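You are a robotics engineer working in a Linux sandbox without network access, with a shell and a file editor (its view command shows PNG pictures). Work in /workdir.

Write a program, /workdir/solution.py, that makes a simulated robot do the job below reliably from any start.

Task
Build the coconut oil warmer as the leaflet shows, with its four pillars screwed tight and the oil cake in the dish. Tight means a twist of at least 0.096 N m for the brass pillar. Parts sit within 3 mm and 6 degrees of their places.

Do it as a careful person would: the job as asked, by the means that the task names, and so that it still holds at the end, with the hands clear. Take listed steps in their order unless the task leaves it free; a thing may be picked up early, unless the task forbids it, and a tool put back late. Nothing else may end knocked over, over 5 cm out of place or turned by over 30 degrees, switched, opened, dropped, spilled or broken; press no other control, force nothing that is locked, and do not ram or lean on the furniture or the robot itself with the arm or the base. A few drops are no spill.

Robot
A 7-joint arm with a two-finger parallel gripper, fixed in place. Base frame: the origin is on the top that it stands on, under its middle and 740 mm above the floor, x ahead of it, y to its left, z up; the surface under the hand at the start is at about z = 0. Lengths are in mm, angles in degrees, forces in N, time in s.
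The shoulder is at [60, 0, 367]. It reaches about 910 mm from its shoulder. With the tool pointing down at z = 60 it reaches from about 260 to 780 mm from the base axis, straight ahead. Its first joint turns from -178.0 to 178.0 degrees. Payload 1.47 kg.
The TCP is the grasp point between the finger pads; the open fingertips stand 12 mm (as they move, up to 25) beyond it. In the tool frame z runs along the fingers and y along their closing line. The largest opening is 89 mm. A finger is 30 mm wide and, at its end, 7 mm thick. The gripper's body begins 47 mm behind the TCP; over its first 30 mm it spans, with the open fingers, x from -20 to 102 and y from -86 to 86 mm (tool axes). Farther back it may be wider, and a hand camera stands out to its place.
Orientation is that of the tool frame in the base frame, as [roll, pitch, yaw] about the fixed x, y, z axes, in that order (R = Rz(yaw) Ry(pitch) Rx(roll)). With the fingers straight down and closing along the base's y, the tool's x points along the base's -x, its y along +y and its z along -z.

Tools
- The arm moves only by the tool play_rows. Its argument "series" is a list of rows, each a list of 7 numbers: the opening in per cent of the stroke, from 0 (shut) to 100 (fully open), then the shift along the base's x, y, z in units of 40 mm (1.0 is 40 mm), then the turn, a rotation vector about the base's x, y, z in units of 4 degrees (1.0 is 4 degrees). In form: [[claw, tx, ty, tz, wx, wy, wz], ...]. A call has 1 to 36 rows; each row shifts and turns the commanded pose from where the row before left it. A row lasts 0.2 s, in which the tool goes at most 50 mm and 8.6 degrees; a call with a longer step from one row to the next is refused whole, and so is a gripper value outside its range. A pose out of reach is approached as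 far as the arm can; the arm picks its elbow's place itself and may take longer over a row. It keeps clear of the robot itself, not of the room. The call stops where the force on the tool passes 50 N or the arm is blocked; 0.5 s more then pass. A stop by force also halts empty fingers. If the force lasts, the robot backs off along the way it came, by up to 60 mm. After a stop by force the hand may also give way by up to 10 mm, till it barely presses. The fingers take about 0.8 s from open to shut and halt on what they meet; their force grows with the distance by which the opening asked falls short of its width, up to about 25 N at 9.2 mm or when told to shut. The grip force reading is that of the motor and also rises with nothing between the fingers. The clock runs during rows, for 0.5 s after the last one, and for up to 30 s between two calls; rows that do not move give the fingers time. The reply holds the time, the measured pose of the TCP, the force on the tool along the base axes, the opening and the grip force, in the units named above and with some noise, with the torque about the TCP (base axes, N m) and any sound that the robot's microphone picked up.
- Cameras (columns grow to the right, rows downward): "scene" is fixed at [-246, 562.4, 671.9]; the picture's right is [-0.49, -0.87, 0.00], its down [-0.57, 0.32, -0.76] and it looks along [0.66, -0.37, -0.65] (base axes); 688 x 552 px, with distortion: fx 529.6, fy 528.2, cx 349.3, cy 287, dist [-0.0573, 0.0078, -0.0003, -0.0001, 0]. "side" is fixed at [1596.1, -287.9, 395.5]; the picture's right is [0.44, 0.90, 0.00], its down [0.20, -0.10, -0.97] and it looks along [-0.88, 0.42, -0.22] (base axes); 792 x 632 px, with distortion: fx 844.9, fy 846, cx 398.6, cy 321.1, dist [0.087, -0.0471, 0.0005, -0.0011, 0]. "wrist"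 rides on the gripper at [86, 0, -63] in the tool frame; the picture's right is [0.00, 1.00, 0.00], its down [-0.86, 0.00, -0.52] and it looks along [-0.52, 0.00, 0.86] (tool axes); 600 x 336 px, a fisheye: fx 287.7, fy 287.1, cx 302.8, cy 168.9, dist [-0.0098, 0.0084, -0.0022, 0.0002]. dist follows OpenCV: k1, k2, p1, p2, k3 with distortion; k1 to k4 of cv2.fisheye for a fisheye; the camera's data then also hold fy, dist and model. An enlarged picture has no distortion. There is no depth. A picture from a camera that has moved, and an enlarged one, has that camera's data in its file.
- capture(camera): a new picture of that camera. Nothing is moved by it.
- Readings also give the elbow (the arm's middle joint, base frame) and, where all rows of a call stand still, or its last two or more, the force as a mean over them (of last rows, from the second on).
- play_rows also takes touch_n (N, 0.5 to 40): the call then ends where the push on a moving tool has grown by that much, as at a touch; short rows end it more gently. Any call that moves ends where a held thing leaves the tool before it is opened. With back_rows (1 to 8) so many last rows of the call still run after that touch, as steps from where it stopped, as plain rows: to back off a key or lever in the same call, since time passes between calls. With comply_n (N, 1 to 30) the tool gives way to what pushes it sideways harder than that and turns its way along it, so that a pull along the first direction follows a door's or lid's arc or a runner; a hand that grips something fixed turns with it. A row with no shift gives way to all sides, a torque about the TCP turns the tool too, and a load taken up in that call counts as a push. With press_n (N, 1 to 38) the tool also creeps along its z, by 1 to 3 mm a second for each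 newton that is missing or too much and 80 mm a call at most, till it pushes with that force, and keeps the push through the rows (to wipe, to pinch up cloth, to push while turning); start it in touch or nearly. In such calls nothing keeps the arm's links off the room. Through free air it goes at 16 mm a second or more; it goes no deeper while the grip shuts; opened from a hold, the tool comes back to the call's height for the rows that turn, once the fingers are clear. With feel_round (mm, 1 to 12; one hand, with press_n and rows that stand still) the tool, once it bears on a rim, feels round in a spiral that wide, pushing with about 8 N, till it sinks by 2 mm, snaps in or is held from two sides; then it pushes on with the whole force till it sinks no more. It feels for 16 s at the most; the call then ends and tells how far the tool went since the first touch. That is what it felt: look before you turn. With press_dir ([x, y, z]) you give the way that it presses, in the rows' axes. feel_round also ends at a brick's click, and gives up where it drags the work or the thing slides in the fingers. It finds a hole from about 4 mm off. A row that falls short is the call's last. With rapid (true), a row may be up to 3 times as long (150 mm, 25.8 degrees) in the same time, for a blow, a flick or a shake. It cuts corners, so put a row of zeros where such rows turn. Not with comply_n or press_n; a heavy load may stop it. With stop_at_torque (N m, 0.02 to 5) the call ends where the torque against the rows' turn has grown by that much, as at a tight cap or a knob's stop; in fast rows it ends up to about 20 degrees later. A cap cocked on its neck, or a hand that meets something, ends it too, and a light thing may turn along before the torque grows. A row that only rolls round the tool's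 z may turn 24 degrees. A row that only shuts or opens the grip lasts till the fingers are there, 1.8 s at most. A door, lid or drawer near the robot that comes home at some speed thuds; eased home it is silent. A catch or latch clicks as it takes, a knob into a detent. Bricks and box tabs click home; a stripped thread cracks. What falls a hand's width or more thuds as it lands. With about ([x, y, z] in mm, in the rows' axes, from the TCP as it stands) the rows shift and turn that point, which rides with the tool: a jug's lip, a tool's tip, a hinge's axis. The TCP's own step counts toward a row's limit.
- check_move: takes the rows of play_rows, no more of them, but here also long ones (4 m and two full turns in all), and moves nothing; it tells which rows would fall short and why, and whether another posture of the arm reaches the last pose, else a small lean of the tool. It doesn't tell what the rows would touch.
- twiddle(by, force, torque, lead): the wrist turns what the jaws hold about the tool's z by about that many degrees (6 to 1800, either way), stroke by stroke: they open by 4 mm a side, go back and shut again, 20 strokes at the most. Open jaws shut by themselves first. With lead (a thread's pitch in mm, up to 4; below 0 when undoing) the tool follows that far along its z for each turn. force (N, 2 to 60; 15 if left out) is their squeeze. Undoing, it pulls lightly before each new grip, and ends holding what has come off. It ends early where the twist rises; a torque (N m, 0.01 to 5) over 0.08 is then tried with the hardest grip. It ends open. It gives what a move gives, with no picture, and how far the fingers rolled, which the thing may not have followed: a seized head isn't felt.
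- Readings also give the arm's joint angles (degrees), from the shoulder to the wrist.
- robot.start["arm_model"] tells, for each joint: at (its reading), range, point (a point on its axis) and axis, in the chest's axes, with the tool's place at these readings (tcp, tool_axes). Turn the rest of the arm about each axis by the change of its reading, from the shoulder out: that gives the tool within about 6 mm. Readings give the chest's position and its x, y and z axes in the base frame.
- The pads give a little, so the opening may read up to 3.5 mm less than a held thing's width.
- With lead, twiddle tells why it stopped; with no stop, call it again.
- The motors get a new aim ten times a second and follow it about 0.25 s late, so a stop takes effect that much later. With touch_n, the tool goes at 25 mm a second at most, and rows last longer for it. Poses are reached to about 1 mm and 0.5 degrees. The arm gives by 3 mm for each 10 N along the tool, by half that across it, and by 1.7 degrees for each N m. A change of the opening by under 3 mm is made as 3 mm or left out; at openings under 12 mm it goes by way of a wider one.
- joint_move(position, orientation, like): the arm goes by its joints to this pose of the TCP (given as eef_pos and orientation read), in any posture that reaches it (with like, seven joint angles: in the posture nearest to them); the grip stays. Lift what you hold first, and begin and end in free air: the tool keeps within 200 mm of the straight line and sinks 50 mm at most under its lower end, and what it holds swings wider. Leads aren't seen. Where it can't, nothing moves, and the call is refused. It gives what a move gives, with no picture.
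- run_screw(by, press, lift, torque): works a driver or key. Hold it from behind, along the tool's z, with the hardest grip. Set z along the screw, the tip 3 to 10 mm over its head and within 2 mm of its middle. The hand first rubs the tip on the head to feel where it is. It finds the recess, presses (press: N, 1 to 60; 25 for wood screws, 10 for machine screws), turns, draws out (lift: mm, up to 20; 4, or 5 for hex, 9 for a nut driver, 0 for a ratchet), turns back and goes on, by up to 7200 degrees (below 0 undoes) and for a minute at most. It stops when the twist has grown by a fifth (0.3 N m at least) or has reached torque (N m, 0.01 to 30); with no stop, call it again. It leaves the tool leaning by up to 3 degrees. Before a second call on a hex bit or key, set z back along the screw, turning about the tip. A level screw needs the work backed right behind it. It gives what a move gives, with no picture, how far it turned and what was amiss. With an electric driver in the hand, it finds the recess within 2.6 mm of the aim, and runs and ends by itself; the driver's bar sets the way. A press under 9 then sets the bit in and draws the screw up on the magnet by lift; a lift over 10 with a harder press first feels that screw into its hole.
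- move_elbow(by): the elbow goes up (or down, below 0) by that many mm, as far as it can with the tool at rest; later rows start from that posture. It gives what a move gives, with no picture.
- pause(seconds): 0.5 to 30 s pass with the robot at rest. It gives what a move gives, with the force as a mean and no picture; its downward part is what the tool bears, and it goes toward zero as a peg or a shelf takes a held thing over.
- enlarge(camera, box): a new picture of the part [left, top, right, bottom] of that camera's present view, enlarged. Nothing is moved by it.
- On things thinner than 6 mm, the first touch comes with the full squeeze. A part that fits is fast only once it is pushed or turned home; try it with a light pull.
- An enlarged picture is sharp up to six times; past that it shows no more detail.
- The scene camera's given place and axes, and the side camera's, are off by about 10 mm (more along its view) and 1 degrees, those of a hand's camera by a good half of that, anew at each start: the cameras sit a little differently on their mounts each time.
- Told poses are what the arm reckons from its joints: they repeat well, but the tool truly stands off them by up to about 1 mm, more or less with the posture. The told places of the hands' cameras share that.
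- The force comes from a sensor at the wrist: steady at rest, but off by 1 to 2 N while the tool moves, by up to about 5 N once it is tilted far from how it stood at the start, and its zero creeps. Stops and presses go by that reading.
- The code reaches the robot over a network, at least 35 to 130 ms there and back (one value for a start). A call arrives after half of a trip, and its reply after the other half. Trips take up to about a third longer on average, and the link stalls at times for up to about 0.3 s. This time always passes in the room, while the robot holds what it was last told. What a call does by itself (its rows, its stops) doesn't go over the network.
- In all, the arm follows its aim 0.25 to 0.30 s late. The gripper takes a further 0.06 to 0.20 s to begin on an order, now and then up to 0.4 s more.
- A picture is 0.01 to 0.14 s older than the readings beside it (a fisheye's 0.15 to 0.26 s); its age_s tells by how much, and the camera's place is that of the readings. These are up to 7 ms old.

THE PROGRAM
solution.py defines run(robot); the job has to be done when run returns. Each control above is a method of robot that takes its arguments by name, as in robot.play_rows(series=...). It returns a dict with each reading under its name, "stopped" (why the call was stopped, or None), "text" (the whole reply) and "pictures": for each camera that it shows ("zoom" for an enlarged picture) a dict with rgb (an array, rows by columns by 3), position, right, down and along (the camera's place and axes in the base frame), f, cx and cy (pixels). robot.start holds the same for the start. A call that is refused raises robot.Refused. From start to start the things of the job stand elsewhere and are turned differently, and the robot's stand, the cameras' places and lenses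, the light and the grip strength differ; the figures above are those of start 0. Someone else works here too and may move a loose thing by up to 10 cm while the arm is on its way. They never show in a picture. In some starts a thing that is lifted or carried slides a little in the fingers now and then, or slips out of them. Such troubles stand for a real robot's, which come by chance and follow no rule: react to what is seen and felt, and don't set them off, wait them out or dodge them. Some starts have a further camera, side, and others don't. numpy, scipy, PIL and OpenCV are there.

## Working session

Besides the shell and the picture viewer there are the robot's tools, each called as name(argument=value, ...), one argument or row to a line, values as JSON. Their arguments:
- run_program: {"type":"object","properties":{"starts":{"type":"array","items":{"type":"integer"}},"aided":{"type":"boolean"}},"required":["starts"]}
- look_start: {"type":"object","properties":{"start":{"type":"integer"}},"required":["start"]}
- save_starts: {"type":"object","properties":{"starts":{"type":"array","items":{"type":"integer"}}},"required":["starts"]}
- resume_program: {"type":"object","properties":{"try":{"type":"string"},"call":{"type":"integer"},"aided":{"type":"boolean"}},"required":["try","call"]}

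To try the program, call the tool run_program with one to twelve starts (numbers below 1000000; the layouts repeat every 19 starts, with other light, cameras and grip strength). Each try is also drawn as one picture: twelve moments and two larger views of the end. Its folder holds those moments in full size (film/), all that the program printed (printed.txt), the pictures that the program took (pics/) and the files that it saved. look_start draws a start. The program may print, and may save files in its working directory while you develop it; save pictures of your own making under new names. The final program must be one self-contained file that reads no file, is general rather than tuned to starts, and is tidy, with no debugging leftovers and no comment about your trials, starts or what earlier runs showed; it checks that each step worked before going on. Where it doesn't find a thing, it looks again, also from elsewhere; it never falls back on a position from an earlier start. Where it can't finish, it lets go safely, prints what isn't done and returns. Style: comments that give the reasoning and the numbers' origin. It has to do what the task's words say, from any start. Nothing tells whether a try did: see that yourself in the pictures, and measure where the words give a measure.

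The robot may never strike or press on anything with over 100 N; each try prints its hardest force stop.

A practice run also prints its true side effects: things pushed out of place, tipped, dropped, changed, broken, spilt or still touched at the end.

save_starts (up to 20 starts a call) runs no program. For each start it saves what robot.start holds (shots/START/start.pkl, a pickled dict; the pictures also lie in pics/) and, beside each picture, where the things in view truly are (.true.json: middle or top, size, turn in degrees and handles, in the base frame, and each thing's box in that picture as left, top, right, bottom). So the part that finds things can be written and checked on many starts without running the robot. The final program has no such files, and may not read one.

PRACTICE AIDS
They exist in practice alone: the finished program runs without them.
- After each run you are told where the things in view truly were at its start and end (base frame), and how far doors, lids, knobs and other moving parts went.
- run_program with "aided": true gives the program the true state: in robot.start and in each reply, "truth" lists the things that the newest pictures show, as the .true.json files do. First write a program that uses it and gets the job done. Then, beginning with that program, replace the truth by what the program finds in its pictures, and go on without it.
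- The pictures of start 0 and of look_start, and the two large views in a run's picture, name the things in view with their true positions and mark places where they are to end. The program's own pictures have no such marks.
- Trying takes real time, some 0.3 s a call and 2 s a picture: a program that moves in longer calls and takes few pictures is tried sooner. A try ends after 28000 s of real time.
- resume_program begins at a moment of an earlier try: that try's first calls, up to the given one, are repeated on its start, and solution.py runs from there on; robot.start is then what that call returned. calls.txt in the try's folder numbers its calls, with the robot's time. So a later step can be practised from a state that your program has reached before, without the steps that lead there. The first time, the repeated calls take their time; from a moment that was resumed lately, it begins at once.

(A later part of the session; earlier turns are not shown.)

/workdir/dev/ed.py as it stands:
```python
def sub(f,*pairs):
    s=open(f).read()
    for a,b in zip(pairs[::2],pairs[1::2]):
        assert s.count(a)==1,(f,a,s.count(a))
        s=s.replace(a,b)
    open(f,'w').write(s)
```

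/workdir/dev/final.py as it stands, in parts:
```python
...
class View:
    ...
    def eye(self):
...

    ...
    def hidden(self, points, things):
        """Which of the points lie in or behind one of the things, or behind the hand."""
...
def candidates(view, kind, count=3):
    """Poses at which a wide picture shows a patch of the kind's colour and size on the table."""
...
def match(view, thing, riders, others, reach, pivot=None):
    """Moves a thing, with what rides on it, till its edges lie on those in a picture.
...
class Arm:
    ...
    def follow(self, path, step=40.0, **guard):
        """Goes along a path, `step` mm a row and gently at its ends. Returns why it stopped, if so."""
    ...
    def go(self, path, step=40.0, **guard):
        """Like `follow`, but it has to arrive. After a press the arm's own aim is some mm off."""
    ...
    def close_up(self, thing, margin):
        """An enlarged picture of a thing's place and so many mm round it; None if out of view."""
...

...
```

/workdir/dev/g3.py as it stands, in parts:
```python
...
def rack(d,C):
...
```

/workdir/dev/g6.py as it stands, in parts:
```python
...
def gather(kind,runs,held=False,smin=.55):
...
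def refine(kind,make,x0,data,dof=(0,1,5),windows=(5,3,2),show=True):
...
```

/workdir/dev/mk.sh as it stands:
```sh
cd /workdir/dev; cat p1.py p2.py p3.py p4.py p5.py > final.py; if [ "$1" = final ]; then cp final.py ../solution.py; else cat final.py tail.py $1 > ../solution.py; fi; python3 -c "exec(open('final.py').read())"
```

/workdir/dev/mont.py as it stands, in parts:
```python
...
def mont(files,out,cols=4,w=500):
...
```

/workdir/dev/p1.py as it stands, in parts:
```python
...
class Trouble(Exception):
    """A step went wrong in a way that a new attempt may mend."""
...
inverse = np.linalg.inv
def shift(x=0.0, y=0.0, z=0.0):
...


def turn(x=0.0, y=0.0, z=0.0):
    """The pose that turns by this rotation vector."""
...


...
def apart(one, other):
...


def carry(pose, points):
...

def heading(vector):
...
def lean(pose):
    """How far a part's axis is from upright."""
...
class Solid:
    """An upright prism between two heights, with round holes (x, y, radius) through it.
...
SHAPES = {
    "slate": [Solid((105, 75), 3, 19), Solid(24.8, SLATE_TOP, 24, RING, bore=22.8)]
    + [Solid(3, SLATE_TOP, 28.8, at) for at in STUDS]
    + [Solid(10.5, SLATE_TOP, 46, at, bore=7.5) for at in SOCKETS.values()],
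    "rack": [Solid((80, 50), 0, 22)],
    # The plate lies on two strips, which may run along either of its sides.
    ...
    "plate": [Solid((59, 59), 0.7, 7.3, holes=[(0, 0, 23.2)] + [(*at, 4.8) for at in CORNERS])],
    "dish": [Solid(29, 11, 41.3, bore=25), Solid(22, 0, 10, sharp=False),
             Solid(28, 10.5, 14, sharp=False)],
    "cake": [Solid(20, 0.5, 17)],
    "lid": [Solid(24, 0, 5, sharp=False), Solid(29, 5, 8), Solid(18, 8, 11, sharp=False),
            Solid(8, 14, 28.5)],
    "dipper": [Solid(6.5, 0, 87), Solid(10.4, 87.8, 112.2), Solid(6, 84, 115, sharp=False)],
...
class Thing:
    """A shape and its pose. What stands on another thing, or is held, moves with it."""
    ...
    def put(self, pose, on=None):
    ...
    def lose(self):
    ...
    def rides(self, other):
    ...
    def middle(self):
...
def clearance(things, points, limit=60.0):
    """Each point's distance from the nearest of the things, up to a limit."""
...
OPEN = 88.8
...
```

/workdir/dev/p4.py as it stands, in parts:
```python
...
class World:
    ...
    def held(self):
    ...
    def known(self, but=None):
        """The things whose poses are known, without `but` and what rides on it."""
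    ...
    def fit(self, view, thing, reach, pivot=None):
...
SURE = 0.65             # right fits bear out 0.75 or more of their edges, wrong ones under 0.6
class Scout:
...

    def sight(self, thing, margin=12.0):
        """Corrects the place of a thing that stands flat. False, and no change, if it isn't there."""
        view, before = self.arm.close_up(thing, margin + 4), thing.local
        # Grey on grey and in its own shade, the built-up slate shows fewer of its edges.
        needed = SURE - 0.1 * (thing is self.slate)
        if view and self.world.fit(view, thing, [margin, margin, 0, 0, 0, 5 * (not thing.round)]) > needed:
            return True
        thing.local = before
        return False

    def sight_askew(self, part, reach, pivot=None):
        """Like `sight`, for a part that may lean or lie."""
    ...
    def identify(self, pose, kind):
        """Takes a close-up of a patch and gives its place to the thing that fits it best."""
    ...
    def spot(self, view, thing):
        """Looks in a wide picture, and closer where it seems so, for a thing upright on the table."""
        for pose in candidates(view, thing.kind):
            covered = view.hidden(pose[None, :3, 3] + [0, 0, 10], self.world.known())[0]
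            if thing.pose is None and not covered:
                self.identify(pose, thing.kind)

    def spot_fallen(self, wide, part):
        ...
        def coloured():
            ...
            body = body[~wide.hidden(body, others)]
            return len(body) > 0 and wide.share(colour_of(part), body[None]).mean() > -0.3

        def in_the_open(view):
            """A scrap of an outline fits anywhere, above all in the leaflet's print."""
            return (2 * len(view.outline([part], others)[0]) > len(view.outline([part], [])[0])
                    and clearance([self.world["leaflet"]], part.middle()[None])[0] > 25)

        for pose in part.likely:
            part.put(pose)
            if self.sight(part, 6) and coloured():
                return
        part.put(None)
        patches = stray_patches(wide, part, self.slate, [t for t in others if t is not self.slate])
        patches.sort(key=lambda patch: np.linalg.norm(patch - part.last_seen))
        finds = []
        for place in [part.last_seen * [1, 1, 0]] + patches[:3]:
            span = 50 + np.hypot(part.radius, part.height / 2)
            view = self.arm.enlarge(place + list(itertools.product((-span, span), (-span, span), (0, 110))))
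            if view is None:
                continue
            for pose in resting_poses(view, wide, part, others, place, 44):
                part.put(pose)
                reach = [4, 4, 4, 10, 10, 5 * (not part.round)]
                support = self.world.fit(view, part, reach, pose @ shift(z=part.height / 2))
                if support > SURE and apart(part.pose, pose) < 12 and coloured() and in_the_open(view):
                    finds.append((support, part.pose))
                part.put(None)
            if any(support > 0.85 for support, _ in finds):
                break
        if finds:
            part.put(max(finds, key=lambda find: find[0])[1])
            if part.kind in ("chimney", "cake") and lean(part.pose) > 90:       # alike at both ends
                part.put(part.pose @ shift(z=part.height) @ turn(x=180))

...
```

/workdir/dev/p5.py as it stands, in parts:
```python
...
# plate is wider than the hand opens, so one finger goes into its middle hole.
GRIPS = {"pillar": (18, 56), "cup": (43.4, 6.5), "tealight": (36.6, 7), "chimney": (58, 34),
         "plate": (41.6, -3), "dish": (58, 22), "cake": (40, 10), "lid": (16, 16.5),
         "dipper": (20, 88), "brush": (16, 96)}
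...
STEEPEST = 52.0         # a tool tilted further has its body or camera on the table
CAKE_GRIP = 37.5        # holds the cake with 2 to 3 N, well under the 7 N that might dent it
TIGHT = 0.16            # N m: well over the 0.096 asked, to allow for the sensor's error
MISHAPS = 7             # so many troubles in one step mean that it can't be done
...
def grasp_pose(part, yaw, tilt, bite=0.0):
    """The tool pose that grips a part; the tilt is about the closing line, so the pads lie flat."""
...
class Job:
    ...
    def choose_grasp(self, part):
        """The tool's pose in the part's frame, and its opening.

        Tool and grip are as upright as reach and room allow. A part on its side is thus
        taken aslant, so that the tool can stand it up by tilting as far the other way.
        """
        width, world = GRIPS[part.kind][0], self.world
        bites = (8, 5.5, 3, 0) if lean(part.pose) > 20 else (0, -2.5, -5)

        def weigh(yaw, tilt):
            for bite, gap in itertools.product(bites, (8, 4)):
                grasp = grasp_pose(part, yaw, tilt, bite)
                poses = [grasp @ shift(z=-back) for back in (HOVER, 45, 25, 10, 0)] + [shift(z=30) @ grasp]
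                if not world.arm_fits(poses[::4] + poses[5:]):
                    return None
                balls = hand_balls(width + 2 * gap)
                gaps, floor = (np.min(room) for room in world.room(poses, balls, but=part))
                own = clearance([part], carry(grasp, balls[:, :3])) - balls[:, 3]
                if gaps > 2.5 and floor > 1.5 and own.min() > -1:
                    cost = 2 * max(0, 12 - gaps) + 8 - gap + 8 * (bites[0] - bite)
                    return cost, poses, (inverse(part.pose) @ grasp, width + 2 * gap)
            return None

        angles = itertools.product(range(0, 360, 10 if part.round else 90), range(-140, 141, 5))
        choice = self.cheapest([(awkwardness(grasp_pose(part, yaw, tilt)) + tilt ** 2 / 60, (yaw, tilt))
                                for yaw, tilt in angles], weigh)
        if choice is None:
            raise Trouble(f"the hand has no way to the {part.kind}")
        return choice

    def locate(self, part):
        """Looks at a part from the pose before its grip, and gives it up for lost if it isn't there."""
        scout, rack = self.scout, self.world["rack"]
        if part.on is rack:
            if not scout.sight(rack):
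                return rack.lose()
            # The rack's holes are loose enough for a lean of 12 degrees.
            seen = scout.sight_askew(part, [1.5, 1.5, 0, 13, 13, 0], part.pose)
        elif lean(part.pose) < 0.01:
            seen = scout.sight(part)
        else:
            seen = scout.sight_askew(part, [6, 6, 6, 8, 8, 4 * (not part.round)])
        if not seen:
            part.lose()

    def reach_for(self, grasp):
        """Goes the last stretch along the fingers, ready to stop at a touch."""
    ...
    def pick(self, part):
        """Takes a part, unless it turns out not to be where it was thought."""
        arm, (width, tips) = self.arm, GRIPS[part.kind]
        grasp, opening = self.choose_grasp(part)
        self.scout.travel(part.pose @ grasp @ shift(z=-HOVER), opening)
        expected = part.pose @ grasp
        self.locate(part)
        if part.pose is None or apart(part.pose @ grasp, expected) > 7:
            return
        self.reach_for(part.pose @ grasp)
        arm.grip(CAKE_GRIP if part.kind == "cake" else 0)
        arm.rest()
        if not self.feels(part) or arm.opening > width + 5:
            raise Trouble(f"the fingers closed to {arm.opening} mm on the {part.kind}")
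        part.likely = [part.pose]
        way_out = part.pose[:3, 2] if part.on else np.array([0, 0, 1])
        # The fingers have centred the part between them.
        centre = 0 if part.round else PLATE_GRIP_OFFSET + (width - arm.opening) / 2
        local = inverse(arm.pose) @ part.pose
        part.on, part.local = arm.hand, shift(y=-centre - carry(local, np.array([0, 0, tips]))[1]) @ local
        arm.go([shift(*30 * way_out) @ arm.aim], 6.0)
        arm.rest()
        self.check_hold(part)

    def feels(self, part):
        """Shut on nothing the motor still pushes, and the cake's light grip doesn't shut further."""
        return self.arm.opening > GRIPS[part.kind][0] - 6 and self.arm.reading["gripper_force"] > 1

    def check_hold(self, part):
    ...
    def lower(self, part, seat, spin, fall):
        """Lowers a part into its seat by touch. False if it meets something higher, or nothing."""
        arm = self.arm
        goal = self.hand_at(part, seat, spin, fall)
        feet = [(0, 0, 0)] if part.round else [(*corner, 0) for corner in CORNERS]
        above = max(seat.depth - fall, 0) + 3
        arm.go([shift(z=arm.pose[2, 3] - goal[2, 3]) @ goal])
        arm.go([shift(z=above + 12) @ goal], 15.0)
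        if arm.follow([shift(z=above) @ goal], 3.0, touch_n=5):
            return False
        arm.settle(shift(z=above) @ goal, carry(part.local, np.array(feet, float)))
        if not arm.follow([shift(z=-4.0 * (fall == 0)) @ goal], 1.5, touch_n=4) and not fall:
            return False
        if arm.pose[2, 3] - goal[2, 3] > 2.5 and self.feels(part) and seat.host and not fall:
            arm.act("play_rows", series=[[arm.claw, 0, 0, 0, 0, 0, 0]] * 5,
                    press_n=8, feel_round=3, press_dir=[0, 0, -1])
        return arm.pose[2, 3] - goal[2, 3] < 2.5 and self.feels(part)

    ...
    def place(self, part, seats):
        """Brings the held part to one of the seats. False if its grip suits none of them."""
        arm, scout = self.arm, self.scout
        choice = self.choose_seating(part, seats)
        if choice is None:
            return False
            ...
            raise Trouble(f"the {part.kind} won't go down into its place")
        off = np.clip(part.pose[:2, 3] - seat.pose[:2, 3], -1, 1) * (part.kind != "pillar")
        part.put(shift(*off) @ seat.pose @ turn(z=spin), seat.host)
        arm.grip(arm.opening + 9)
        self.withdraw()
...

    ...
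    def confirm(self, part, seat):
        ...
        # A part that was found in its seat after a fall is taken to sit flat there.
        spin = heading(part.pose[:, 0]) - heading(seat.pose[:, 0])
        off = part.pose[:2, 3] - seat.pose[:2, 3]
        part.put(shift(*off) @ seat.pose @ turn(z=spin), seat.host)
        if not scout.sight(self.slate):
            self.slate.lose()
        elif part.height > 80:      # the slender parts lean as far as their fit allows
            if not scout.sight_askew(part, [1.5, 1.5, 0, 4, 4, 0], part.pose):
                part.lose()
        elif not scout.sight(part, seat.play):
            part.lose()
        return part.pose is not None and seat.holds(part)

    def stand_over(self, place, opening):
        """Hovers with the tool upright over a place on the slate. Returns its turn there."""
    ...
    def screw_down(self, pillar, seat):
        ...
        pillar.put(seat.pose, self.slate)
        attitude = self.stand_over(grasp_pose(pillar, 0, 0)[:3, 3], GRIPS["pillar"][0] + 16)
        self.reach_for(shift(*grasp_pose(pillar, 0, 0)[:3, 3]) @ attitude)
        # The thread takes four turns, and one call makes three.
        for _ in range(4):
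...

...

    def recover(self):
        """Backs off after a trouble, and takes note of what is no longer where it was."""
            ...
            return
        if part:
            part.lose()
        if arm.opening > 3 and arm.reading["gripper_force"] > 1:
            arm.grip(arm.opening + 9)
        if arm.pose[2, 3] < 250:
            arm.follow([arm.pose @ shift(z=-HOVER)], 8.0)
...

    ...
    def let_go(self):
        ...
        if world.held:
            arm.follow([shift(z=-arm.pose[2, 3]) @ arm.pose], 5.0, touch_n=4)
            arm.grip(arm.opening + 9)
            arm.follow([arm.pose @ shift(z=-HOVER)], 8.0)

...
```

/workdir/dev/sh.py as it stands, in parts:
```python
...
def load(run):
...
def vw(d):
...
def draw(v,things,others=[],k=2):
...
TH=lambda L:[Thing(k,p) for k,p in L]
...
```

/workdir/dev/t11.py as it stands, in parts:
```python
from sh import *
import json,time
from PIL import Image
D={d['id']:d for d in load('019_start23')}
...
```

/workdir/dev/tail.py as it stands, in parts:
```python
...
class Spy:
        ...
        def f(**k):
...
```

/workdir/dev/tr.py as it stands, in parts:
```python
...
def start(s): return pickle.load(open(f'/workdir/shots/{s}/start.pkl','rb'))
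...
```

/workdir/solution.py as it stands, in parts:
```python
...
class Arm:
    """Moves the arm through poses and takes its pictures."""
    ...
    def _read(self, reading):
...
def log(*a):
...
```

```bash
cd /workdir/dev; cat > e.py <<'E'
from ed import sub
sub('p5.py',
'''GRIPS = {"pillar": (18, 56), "cup": (43.4, 6.5), "tealight": (36.6, 7), "chimney": (58, 34),
         "plate": (41.6, -3), "dish": (58, 22), "cake": (40, 10), "lid": (16, 16.5),''',
'''GRIPS = {"pillar": (18, 44), "cup": (43.4, 6.5), "tealight": (36.6, 7), "chimney": (58, 34),
         "plate": (41.6, -3), "dish": (58, 22), "cake": (39.2, 10), "lid": (16, 16.5),''',
'''CAKE_GRIP = 37.5        # holds the cake with 2 to 3 N, well under the 7 N that might dent it
''','''LIFT = 45.0             # takes a part out of the 17 mm deep rack, even if it slides on the way
''',
'''        bites = (8, 5.5, 3, 0) if lean(part.pose) > 20 else (0, -2.5, -5)
''','''        bites = (8, 5.5, 3, 0) if lean(part.pose) > 20 else (0, -2.5, -5)
        if part.kind == "pillar" and lean(part.pose) <= 20:
            bites = (0, -4, -8, -12, -16)
''',
'''+ [shift(z=30) @ grasp]''','''+ [shift(z=LIFT) @ grasp]''',
'''8 * (bites[0] - bite)''','''20 * bites.index(bite) / (1 + 2 * (part.kind == "pillar"))''',
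'''scout.sight_askew(part, [1.5, 1.5, 0, 13, 13, 0], part.pose)''','''scout.sight_askew(part, [0.8, 0.8, 0, 13, 13, 0], part.pose)''',
'''            seen = scout.sight(part)
''','''            # White on cream shows few edges, but half of them will do right where they should be.
            seen = scout.sight(part) or scout.sight(part, 1.5, 0.5)
''',
'''        arm.grip(CAKE_GRIP if part.kind == "cake" else 0)
''','''        arm.grip(0)
''',
'''shift(*30 * way_out)''','''shift(*LIFT * way_out)''',
'''        """Shut on nothing the motor still pushes, and the cake's light grip doesn't shut further."""
        return self.arm.opening > GRIPS[part.kind][0] - 6 and self.arm.reading["gripper_force"] > 1
''','''        """Whether the shut fingers are still held apart by the part; the pads give by 3.5 mm."""
        return self.arm.opening > GRIPS[part.kind][0] - 6
''',
'''        if arm.pose[2, 3] - goal[2, 3] > 2.5 and self.feels(part) and seat.host and not fall:
''','''        # What is well inside a deep socket can only sink further once it is let go.
        slack = 8 if seat.depth > 20 and not fall else 2.5
        if arm.pose[2, 3] - goal[2, 3] > slack and self.feels(part) and seat.host and not fall:
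''',
'''        return arm.pose[2, 3] - goal[2, 3] < 2.5 and self.feels(part)''','''        return arm.pose[2, 3] - goal[2, 3] < slack and self.feels(part)''',
'''        spin = heading(part.pose[:, 0]) - heading(seat.pose[:, 0])
        off = part.pose[:2, 3] - seat.pose[:2, 3]
        part.put(shift(*off) @ seat.pose @ turn(z=spin), seat.host)
''','''        part.put(seat.pose @ turn(z=heading(part.pose[:, 0]) - heading(seat.pose[:, 0])), seat.host)
''',
'''[1.5, 1.5, 0, 4, 4, 0]''','''[0.8, 0.8, 0, 4, 4, 0]''',
'''        off = np.clip(part.pose[:2, 3] - seat.pose[:2, 3], -1, 1) * (part.kind != "pillar")
        part.put(shift(*off) @ seat.pose @ turn(z=spin), seat.host)
''','''        part.put(seat.pose @ turn(z=spin), seat.host)
''',
'''        attitude = self.stand_over(grasp_pose(pillar, 0, 0)[:3, 3], GRIPS["pillar"][0] + 16)
        self.reach_for(shift(*grasp_pose(pillar, 0, 0)[:3, 3]) @ attitude)
''','''        # It is gripped high, so that the turning knuckles pass over its neighbours.
        grip = shift(0, 0, 12) @ grasp_pose(pillar, 0, 0) @ inverse(pillar.pose)
        attitude = self.stand_over((grip @ pillar.pose)[:3, 3], GRIPS["pillar"][0] + 16)
        self.reach_for(shift(*grasp_pose(pillar, 0, 0, -12)[:3, 3]) @ attitude)
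''')
sub('p5.py','''        grip = shift(0, 0, 12) @ grasp_pose(pillar, 0, 0) @ inverse(pillar.pose)
        attitude = self.stand_over((grip @ pillar.pose)[:3, 3], GRIPS["pillar"][0] + 16)
''','''        attitude = self.stand_over(grasp_pose(pillar, 0, 0, -12)[:3, 3], GRIPS["pillar"][0] + 16)
''',
'''        if part:
            part.lose()
        if arm.opening > 3 and arm.reading["gripper_force"] > 1:
            arm.grip(arm.opening + 9)
''','''        if part and arm.opening > 3:        # it hangs by its very end
            self.lower_here()
        if part:
            part.lose()
        if arm.opening > 3 and arm.reading["gripper_force"] > 1:
            arm.grip(arm.opening + 9)
''',
'''    def recover(self):''','''    def lower_here(self):
        """Goes straight down till what is in the fingers touches something."""
        self.arm.follow([shift(z=-self.arm.pose[2, 3]) @ self.arm.pose], 5.0, touch_n=4)

    def recover(self):''',
'''            arm.follow([shift(z=-arm.pose[2, 3]) @ arm.pose], 5.0, touch_n=4)
''','''            self.lower_here()
''')
sub('p4.py',
'''    def sight(self, thing, margin=12.0):''','''    def sight(self, thing, margin=12.0, needed=SURE):''',
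'''        needed = SURE - 0.1 * (thing is self.slate)
''','''        needed -= 0.1 * (thing is self.slate)
''',
'''        for pose in candidates(view, thing.kind):
            covered = view.hidden(pose[None, :3, 3] + [0, 0, 10], self.world.known())[0]
            if thing.pose is None and not covered:
                self.identify(pose, thing.kind)
''','''        def by_edges():
            """Glare can spoil a colour, but what was moved is within 10 cm of where it stood."""
            if thing.pose is None and thing.round and thing.last_seen is not None:
                model = Thing(thing.kind, shift(*thing.last_seen[:2]))
                around = self.arm.close_up(model, 110)
                if around and match(around, model, [], [], [105, 105, 0, 0, 0, 0]) > SURE:
                    yield model.pose

        for pose in itertools.chain(candidates(view, thing.kind), by_edges()):
            covered = view.hidden(pose[None, :3, 3] + [0, 0, 10], self.world.known())[0]
            if thing.pose is None and not covered:
                self.identify(pose, thing.kind)
''',
'''        for pose in part.likely:
''','''        def resting():
            skin = carry(part.pose, part.skin())
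            return abs(min(clearance(others, skin).min(), skin[:, 2].min())) < 4

        for pose in part.likely:
''',
'''                if support > SURE and apart(part.pose, pose) < 12 and coloured() and in_the_open(view):
                    finds.append((support, part.pose))
''','''                if support > SURE and resting() and coloured() and in_the_open(view):
                    # Upside down an outline is much the same, but upright is far likelier.
                    finds.append((support - 0.1 * (lean(part.pose) > 135), part.pose))
''')
E
python3 e.py; sh mk.sh; cat > g12.py <<'E'
from g6 import *
R=[r.split('/')[-1] for r in sorted(glob.glob('/workdir/runs/01[79]_start*'))]
data=[x for x in gather('cake',R,False,.6) if x[2]['p1'][2,3]<1 and x[2]['reach'][0]==12]; print([(r[4:],d['id'],round(f['s'],2)) for r,d,f in data])
mk=lambda r,lo,hi:[Solid(r,lo,hi)]
x,P=refine('cake',mk,[20,.5,17],data,dof=(0,1),windows=(4,3,2))
SHAPES['cake']=mk(20,.5,17)
data.sort(key=lambda x:x[2]['s'])
mont([draw(vw(d),[Thing('cake',f['p1'])],TH(f['others'])) for (r,d,f) in data[:2]+data[-1:]],'/workdir/v/a.png',3,560)
E
python3 g12.py
```

```text
[('start13', 429, 1.0), ('start2', 433, 0.92), ('start3', 437, 1.0), ('start6', 450, 0.87), ('start7', 428, 0.95), ('start0', 431, 0.85), ('start0', 448, 0.87), ('start0', 453, 0.87), ('start0', 472, 0.87), ('start12', 437, 1.0), ('start12', 459, 1.0), ('start20', 446, 0.65), ('start20', 457, 0.63), ('start20', 468, 0.68), ('start20', 480, 1.0), ('start20', 486, 0.68), ('start20', 500, 1.0), ('start20', 506, 0.63), ('start20', 517, 0.68), ('start23', 425, 0.87), ('start23', 478, 0.9), ('start23', 492, 0.82), ('start23', 497, 0.88), ('start23', 516, 0.88), ('start27', 459, 0.97), ('start9', 447, 0.95)]
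[19.93  1.77 16.97] sd [0.03 0.26 0.21] sup [1.   0.85 1.   0.78 0.83 0.85 0.87 0.87 0.88 1.   0.85 0.63 0.63 0.67 1.   0.67 1.   0.63 0.68 0.77 0.9  0.82 0.9  0.87 0.83 0.92]
[19.9   2.15 17.19] sd [0.02 0.24 0.19] sup [1.   1.   1.   1.   1.   1.   1.   1.   1.   1.   1.   1.   1.   1.   1.   1.   1.   1.   1.   1.   1.   1.   1.   1.   0.97 1.  ]
[19.89  2.28 17.28] sd [0.02 0.24 0.19] sup [1.   1.   1.   1.   1.   1.   1.   1.   1.   1.   1.   1.   1.   1.   1.   1.   1.   1.   1.   1.   1.   1.   1.   1.   0.97 1.  ]
```

View /workdir/v/a.png

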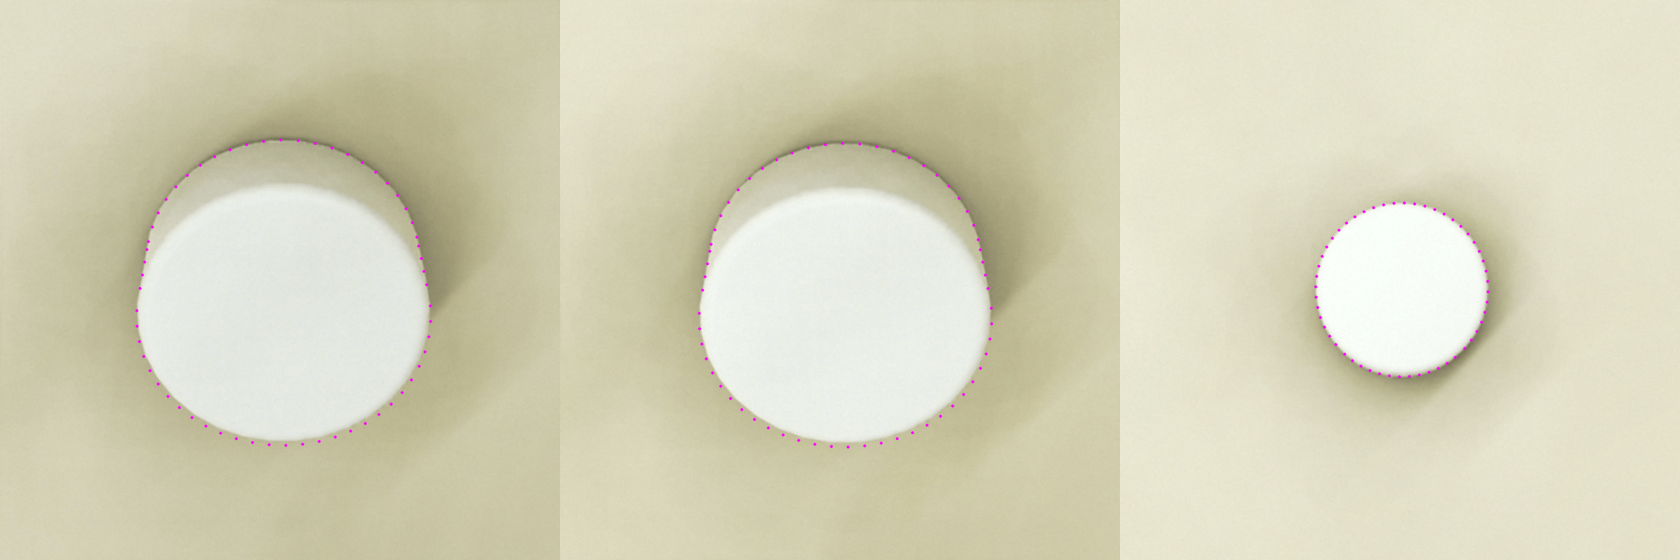

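```bash
cd /workdir/dev; cat > e.py <<'E'
from ed import sub
sub('p1.py','"cake": [Solid(20, 0.5, 17)]','"cake": [Solid(19.9, 2.2, 17.2), Solid(18, 0, 2, sharp=False)]')
sub('p5.py','''            # White on cream shows few edges, but half of them will do right where they should be.
            seen = scout.sight(part) or scout.sight(part, 1.5, 0.5)
''','''            seen = scout.sight(part)
''')
sub('p4.py','''    def sight(self, thing, margin=12.0, needed=SURE):''','''    def sight(self, thing, margin=12.0):''',
'''        needed -= 0.1 * (thing is self.slate)
''','''        needed = SURE - 0.1 * (thing is self.slate)
''')
E
python3 e.py; sh mk.sh; cat > t13.py <<'E'
from sh import *
import collections
R=collections.defaultdict(list)
for r in [r.split('/')[-1] for r in sorted(glob.glob('/workdir/runs/%s_start*'%sys.argv[1]))]:
    for d in load(r):
        if not d['fits'] or np.allclose(d['mount'],np.eye(4)): continue
        f=max(d['fits'],key=lambda f:f['s'])
        if f['s']<.45 or f['kind']=='leaflet': continue
        R[f['kind'],'held' if f['held'] else 'seat' if f['p1'][2,3]>15 else 'table'].append((round(f['s'],2),r.replace('_start',':'),d['id']))
for k,v in sorted(R.items()): v.sort(); print(k,len(v),'med',v[len(v)//2][0],*[f'{a}@{b}#{c}' for a,b,c in v[:5]])
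E
python3 t13.py '01[79]'
```

```text
('brush', 'held') 75 med 0.97 0.85@019:23#821 0.85@019:23#907 0.86@019:23#675 0.86@019:23#993 0.88@019:23#629
('brush', 'seat') 58 med 0.93 0.52@019:9#769 0.72@019:23#703 0.72@019:23#926 0.79@019:0#631 0.79@019:23#931
('brush', 'table') 11 med 0.96 0.9@019:12#564 0.92@017:7#536 0.94@017:3#543 0.94@017:6#558 0.94@019:20#628
('cake', 'held') 22 med 0.96 0.88@019:23#524 0.89@019:27#472 0.9@017:2#447 0.9@019:0#483 0.92@019:0#489
('cake', 'seat') 12 med 1.0 0.93@019:23#543 0.95@017:2#460 0.95@019:27#500 0.97@019:0#505 0.97@019:27#485
('cake', 'table') 44 med 0.92 0.63@019:20#457 0.63@019:20#506 0.65@019:20#446 0.68@019:20#468 0.68@019:20#486
('chimney', 'held') 22 med 0.93 0.78@019:27#372 0.84@017:3#347 0.85@019:27#365 0.88@017:7#340 0.89@019:0#331
('chimney', 'seat') 11 med 0.98 0.9@017:6#371 0.96@017:2#354 0.96@019:9#372 0.97@019:12#360 0.97@019:20#366
('chimney', 'table') 24 med 0.98 0.84@017:3#37 0.9@017:2#59 0.9@019:12#36 0.9@019:27#36 0.94@017:6#43
('cup', 'held') 22 med 0.94 0.81@019:0#263 0.86@017:6#280 0.87@017:3#263 0.87@017:3#269 0.88@019:20#270
('cup', 'seat') 28 med 0.97 0.6@017:9#122 0.9@017:6#316 0.91@017:6#323 0.96@017:13#306 0.96@017:2#288
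('cup', 'table') 27 med 0.99 0.9@017:6#36 0.93@019:0#35 0.94@019:27#259 0.96@017:13#36 0.97@019:23#273
('dipper', 'held') 22 med 0.96 0.81@019:23#592 0.87@019:23#599 0.89@017:3#522 0.9@017:3#515 0.93@019:0#557
('dipper', 'seat') 16 med 0.93 0.87@019:23#614 0.88@019:27#621 0.9@019:0#626 0.92@017:3#537 0.92@017:6#552
('dipper', 'table') 11 med 0.93 0.76@019:23#583 0.84@017:6#519 0.87@017:2#501 0.9@017:7#499 0.91@019:0#546
('dish', 'held') 22 med 0.95 0.81@019:27#439 0.83@017:7#403 0.83@017:7#409 0.84@019:27#433 0.85@019:23#451
('dish', 'seat') 35 med 0.98 0.87@017:3#452 0.91@019:23#430 0.91@019:23#431 0.94@019:23#563 0.96@017:13#481
('dish', 'table') 25 med 0.98 0.82@019:23#436 0.93@017:3#39 0.94@019:27#425 0.96@019:0#394 0.97@017:7#36
('lid', 'held') 22 med 0.85 0.73@017:3#482 0.73@017:3#487 0.74@017:2#476 0.77@017:2#481 0.79@019:20#562
('lid', 'seat') 16 med 0.94 0.76@017:3#500 0.76@019:27#534 0.84@017:13#492 0.84@017:7#493 0.85@019:12#519
('lid', 'table') 24 med 0.92 0.79@017:13#39 0.81@017:3#471 0.85@017:3#40 0.87@017:2#37 0.87@019:23#548
('pillar', 'held') 90 med 0.93 0.8@017:3#113 0.85@019:20#113 0.86@019:0#118 0.87@019:23#138 0.88@017:3#170
('pillar', 'seat') 90 med 0.95 0.81@019:23#97 0.82@019:23#267 0.85@019:12#80 0.87@017:9#81 0.88@017:3#231
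('pillar', 'table') 45 med 0.91 0.77@019:23#64 0.81@017:3#105 0.84@017:3#204 0.87@017:13#105 0.87@019:23#221
('plate', 'held') 22 med 0.92 0.82@017:2#375 0.84@017:2#369 0.86@019:20#383 0.87@017:3#379 0.88@019:27#399
('plate', 'seat') 22 med 0.9 0.78@017:13#390 0.79@017:3#417 0.82@019:23#459 0.84@017:2#413 0.85@019:23#409
('plate', 'table') 24 med 0.93 0.83@019:23#380 0.85@017:3#34 0.87@019:12#366 0.89@017:6#377 0.9@017:2#360
('rack', 'table') 83 med 0.87 0.71@019:23#63 0.74@017:7#51 0.79@019:12#50 0.81@017:2#44 0.81@017:3#35
('slate', 'table') 453 med 0.86 0.73@019:20#646 0.73@019:20#658 0.73@019:23#373 0.74@017:2#389 0.74@017:3#380
('tealight', 'held') 26 med 0.92 0.79@019:27#324 0.84@019:20#304 0.86@019:12#296 0.87@017:6#308 0.87@019:0#297
('tealight', 'seat') 11 med 0.97 0.96@017:6#337 0.96@019:20#330 0.96@019:23#338 0.96@019:9#335 0.97@017:2#321
('tealight', 'table') 23 med 0.97 0.89@017:7#38 0.9@019:20#40 0.93@017:6#45 0.94@017:2#38 0.94@019:0#37
```

```bash
cd /workdir/dev; cat > sh2.py <<'E'
from sh import *
ims=[]; C={}
for a in sys.argv[3:]:
    r,i=a.split('#'); r=r.replace(':','_start'); C.setdefault(r,None); C[r]=C[r] or {d['id']:d for d in load(r)}; d=C[r][int(i)]; f=max(d['fits'],key=lambda f:f['s'])
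    im=draw(vw(d),[Thing(f['kind'],f['p1'])]+TH(f['riders']),TH(f['others'])); cv2.putText(im,a,(10,50),0,1.6,(0,0,255),3); ims.append(im)
mont(ims,'/workdir/v/a.png',int(sys.argv[1]),int(sys.argv[2]))
E
python3 sh2.py 3 620 017:3#482 017:3#500 017:13#39 019:23#63 017:7#51 019:23#64
```

```text
(no output)
```

View /workdir/v/a.png

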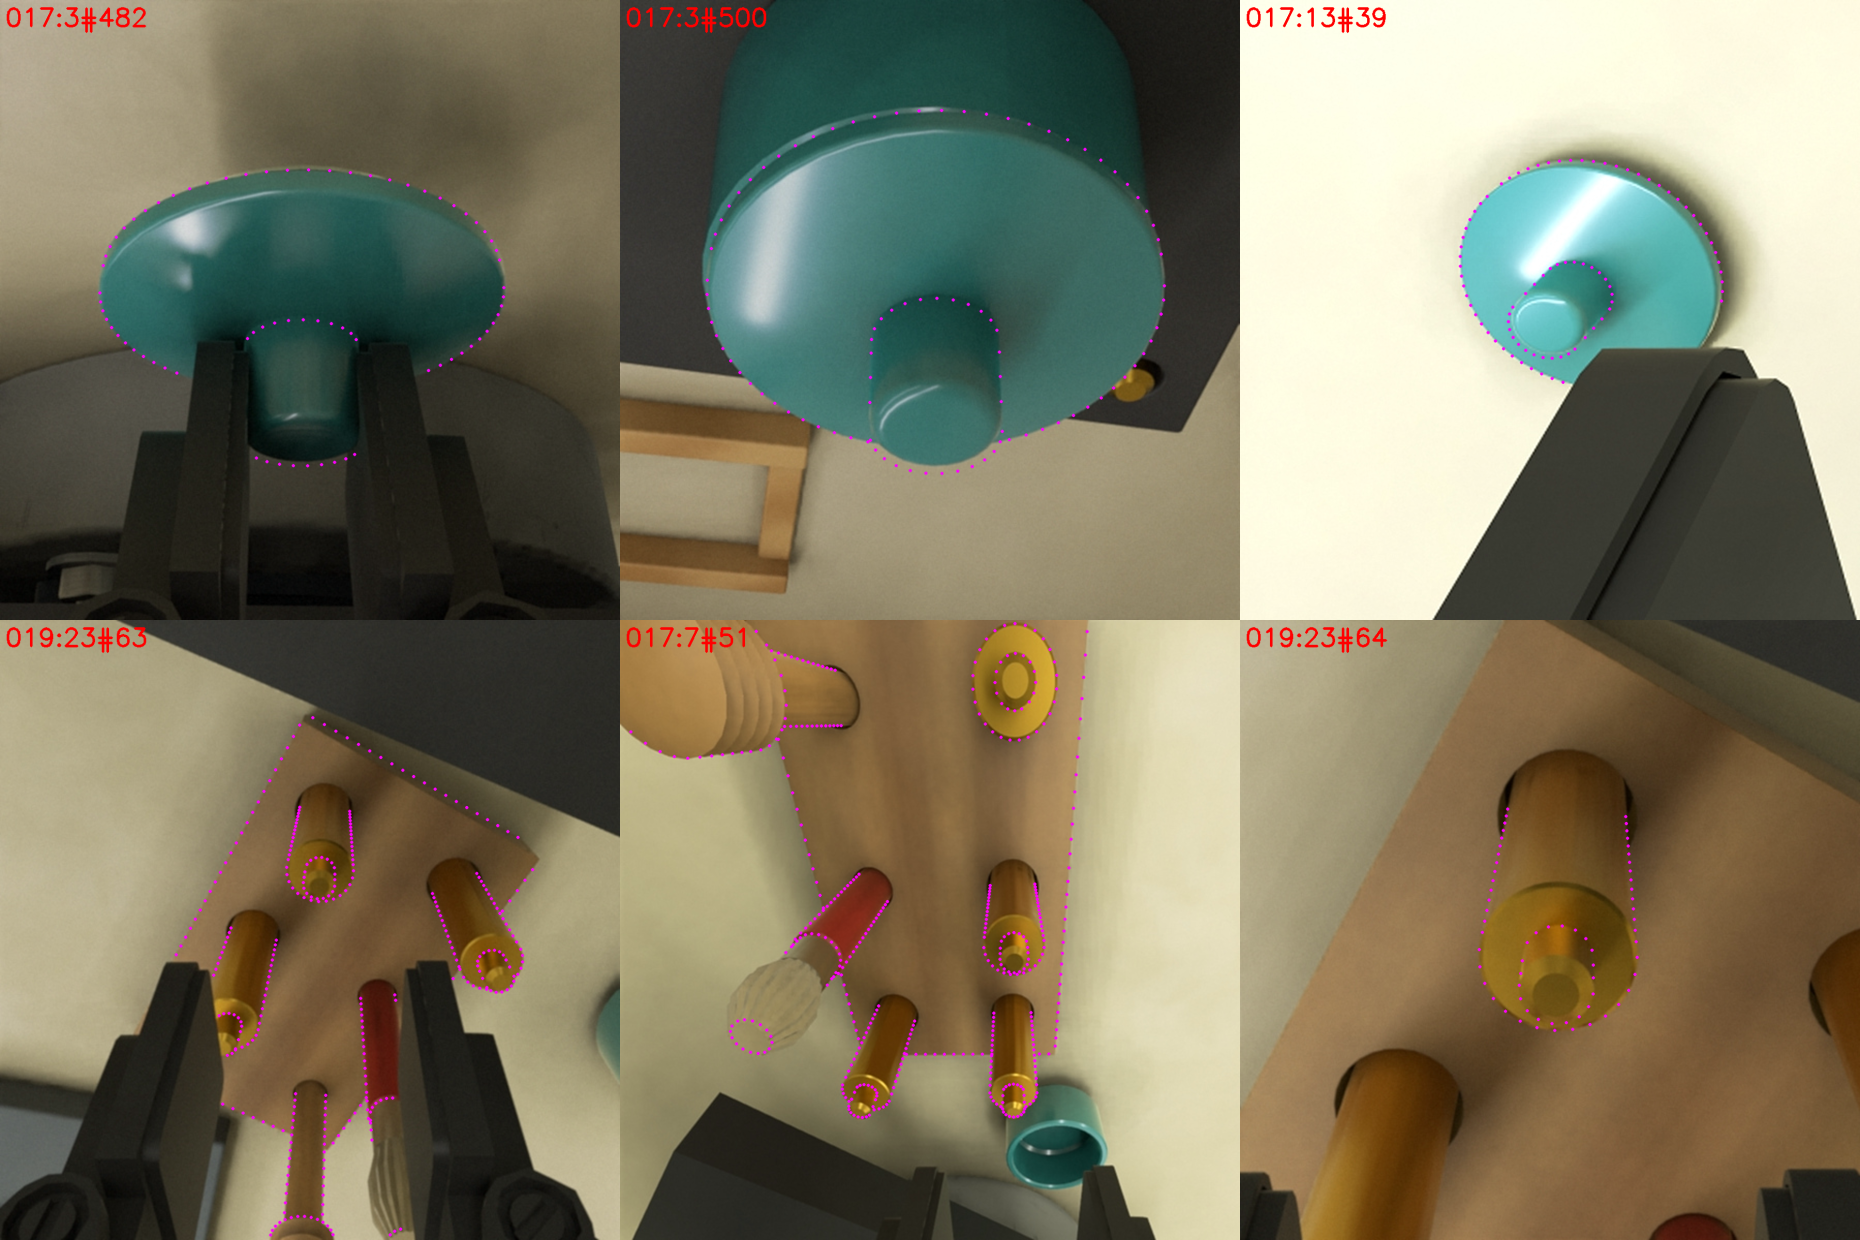

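```bash
cd /workdir/dev; cat > g12.py <<'E'
from g6 import *
R=[r.split('/')[-1] for r in sorted(glob.glob('/workdir/runs/01[79]_start*'))]
def go(kind,mk,x0):
    data=[x for x in gather(kind,R,False,.7) if lean(x[2]['p1'])<1 and x[2]['reach'][2]==0 and not x[2]['riders']]
    data=data[::len(data)//24+1]; print(kind,len(data)); x,P=refine(kind,mk,x0,data,dof=(0,1),windows=(4,3,2),show=False); print(x0,'->',x); refine(kind,mk,x,[(r,d,{**f,'p1':p}) for (r,d,f),p in zip(data,P)],dof=(0,1),windows=(2,))
go('lid',lambda r,a,b,rk,c,d:[Solid(24,0,5,sharp=False),Solid(r,a,b),Solid(18,8,11,sharp=False),Solid(rk,c,d)],[29,5,8,8,14,27.5])
go('dish',lambda r,a,b,ri:[Solid(r,a,b,bore=ri),Solid(22,0,10,sharp=False),Solid(28,10.5,14,sharp=False)],[29,11,41.3,25])
go('dipper',lambda r,a,rh,b,c:[Solid(r,0,a),Solid(rh,b,c),Solid(6,84,115,sharp=False)],[6.5,87,10.4,87.8,112.2])
go('tealight',lambda r,a,b,r2,c:[Solid(r,a,b),Solid(r2,c,c,rim=True)],[18.3,.3,17,17.7,18])
E
python3 g12.py
```

```text
lid 20
[29, 5, 8, 8, 14, 27.5] -> [28.89  5.97  8.75  7.95 14.   27.95]
[28.88  6.02  8.8   7.95 14.04 28.  ] sd [0.02 0.17 0.15 0.02 0.17 0.15] sup [0.95 0.94 0.96 0.93 0.95 0.99 0.96 0.92 0.97 1.   0.98 0.95 0.96 0.98 1.   0.99 0.95 0.99 0.97 0.99]
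dish 24
[29, 11, 41.3, 25] -> [28.93 11.79 41.71 24.9 ]
[28.93 11.8  41.71 24.9 ] sd [0.02 0.11 0.09 0.02] sup [0.96 0.99 0.97 1.   0.97 0.98 0.99 0.97 0.98 0.96 0.97 0.98 0.98 1.   0.97 1.   0.98 0.99 0.99 0.99 0.95 1.   0.99 0.98]
dipper 13
[6.5, 87, 10.4, 87.8, 112.2] -> [  6.47  87.    10.47  88.16 112.16]
[  6.47  87.    10.47  88.2  112.19] sd [0.02 1.   0.03 0.38 0.32] sup [0.97 0.89 0.9  0.85 0.87 0.93 0.91 0.98 0.93 0.66 0.94 0.91 0.96]
tealight 17
[18.3, 0.3, 17, 17.7, 18] -> [18.3   1.31 17.64 17.55 19.11]
[18.36  1.55 17.59 17.54 19.17] sd [0.02 0.21 0.18 0.02 0.18] sup [0.98 0.96 0.99 0.96 0.98 0.96 0.92 0.97 0.94 0.98 0.97 0.93 0.97 0.97 0.97 0.99 1.  ]
```

```bash
cd /workdir/dev; cat > e.py <<'E'
from ed import sub
sub('p1.py','Solid(29, 11, 41.3, bore=25), Solid(22, 0, 10, sharp=False),','Solid(28.9, 11.7, 41.7, bore=24.9), Solid(22, 0, 10, sharp=False),',
'''    "lid": [Solid(24, 0, 5, sharp=False), Solid(29, 5, 8), Solid(18, 8, 11, sharp=False),
            Solid(8, 14, 28.5)],''','''    "lid": [Solid(24, 0, 5, sharp=False), Solid(28.9, 6, 8.8), Solid(18, 8, 11, sharp=False),
            Solid(8, 14, 28)],''')
sub('p4.py',
'''    def sight(self, thing, margin=12.0):
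        """Corrects the place of a thing that stands flat. False, and no change, if it isn't there."""
        view, before = self.arm.close_up(thing, margin + 4), thing.local
        # Grey on grey and in its own shade, the built-up slate shows fewer of its edges.
        needed = SURE - 0.1 * (thing is self.slate)
        if view and self.world.fit(view, thing, [margin, margin, 0, 0, 0, 5 * (not thing.round)]) > needed:
            return True
        thing.local = before
        return False

    def sight_askew(self, part, reach, pivot=None):
        """Like `sight`, for a part that may lean or lie."""
        view, before = self.arm.close_up(part, 16), part.local
        pivot = part.pose @ shift(z=part.height / 2) if pivot is None else pivot
        if view and self.world.fit(view, part, reach, pivot) > SURE:
            return True
        part.local = before
        return False
''','''    def sight(self, thing, margin=12.0, sway=0.0):
        """Corrects a thing's pose from a close-up. False, and no change, if it isn't there.

        It may be `margin` off, and lean by `sway` about its foot. What lies askew anyway is
        free to move every way.
        """
        reach, pivot = [margin, margin, 0, sway, sway, 5 * (not thing.round)], thing.pose
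        if lean(thing.pose) > 0.01 and not sway:
            reach[2:5], pivot = (margin, 8, 8), thing.pose @ shift(z=thing.height / 2)
        # Grey on grey and brass on wood show fewer edges. So does, from this side,
        # what was missed before and then turned out to be in its place after all.
        needed = SURE - 0.1 * (thing is self.slate or thing.rides(self.world["rack"]))
        if thing.last_seen is not None and np.linalg.norm(thing.last_seen - thing.middle()) < 2:
            needed -= 0.15
        view, before = self.arm.close_up(thing, margin + 4 + sway), thing.local
        if view and self.world.fit(view, thing, reach, pivot) > needed:
            return True
        thing.local = before
        return False
''')
sub('p5.py',
'''        scout, rack = self.scout, self.world["rack"]
        if part.on is rack:
            if not scout.sight(rack):
                return rack.lose()
            # The rack's holes are loose enough for a lean of 12 degrees.
            seen = scout.sight_askew(part, [0.8, 0.8, 0, 13, 13, 0], part.pose)
        elif lean(part.pose) < 0.01:
            seen = scout.sight(part)
        else:
            seen = scout.sight_askew(part, [6, 6, 6, 8, 8, 4 * (not part.round)])
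        if not seen:
            part.lose()
''','''        scout, rack = self.scout, self.world["rack"]
        if part.on is not rack:
            seen = scout.sight(part, 12 if lean(part.pose) < 0.01 else 6)
        elif scout.sight(rack):
            seen = scout.sight(part, 0.8, sway=13)      # as far as the rack's holes let it lean
        else:
            return rack.lose()
        if not seen:
            part.likely.append(part.pose)
            part.lose()
''',
'''        elif part.height > 80:      # the slender parts lean as far as their fit allows
            if not scout.sight_askew(part, [0.8, 0.8, 0, 4, 4, 0], part.pose):
                part.lose()
        elif not scout.sight(part, seat.play):
            part.lose()
''','''        # The slender parts lean as far as their fit allows.
        elif not (scout.sight(part, 0.8, sway=4) if part.height > 80 else scout.sight(part, seat.play)):
            part.lose()
''')
E
python3 e.py; grep -n "sight_askew" p?.py; sh mk.sh; cat > drop.py <<'E'

# ---- deliberate drops, to practise the recovery
import json
PLAN=json.loads(open('/dev/null').read() or 'null') if False else __PLAN__
_cnt={}
def _letfall(job,why):
    a=job.arm; log('DROP',job.world.held.kind,why,job.world.held.pose[:3,3]); print('DROP',job.world.held.kind,why)
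    job.robot.play_rows(series=[[min(100,a.claw+100*(a.opening+14)/OPEN),0,0,0,0,0,0]]*3); job.robot.pause(seconds=1); a._read(job.robot.play_rows(series=[[0,0,0,0,0,0,0]]))
    raise Trouble('the held thing left the tool')
def _plan(job):
    k=str(round(job.robot.start['eef_pos'][0]))+','+str(round(job.robot.start['eef_pos'][1])); return PLAN[int(abs(job.robot.start['pictures']['scene']['position'][0])*10)%len(PLAN)] if isinstance(PLAN,list) else PLAN
def _due(job,phase):
    p=job.world.held
    if p is None: return False
    key=(p.kind,phase); _cnt[key]=_cnt.get(key,0)+1
    return [p.kind,phase,_cnt[key]] in _plan(job)
_ch=Job.check_hold
def _check(s,part):
    over=getattr(part,'_n',0); part._n=over+1
    if _due(s,'lift' if apart(part.pose,part.likely[0])<60 else 'hover'): _letfall(s,'check')
    return _ch(s,part)
Job.check_hold=_check
_go=Arm.go
def _go2(s,path,step=40.0,**g):
    j=_J[0]
    if step==32.0 and len(path)>10 and _due(j,'way'):
        _go(s,path[:len(path)//2],step); _letfall(j,'way')
    return _go(s,path,step,**g)
Arm.go=_go2
E
python3 - <<'E'
s=open('/workdir/dev/drop.py').read().replace("json.loads(open('/dev/null').read() or 'null') if False else ","").replace("import json\n","")
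s=s.replace("    k=str(round(job.robot.start['eef_pos'][0]))+','+str(round(job.robot.start['eef_pos'][1])); return PLAN[int(abs(job.robot.start['pictures']['scene']['position'][0])*10)%len(PLAN)] if isinstance(PLAN,list) else PLAN","    return PLAN[int(abs(job.robot.start['pictures']['scene']['position'][0])*10)%len(PLAN)]")
open('/workdir/dev/drop.py','w').write(s)
E
sed 's/__PLAN__/[[["pillar","hover",1],["pillar","way",3]],[["pillar","way",1],["pillar","hover",3]]]/' drop.py > x.py
cat >> x.py <<'E'
_steps=Job.steps
Job.steps=lambda s:_steps(s)[:4]
E
sh mk.sh x.py; python3 -c "exec(open('../solution.py').read())"; rm -f log.txt
```

```text
(no output)
```

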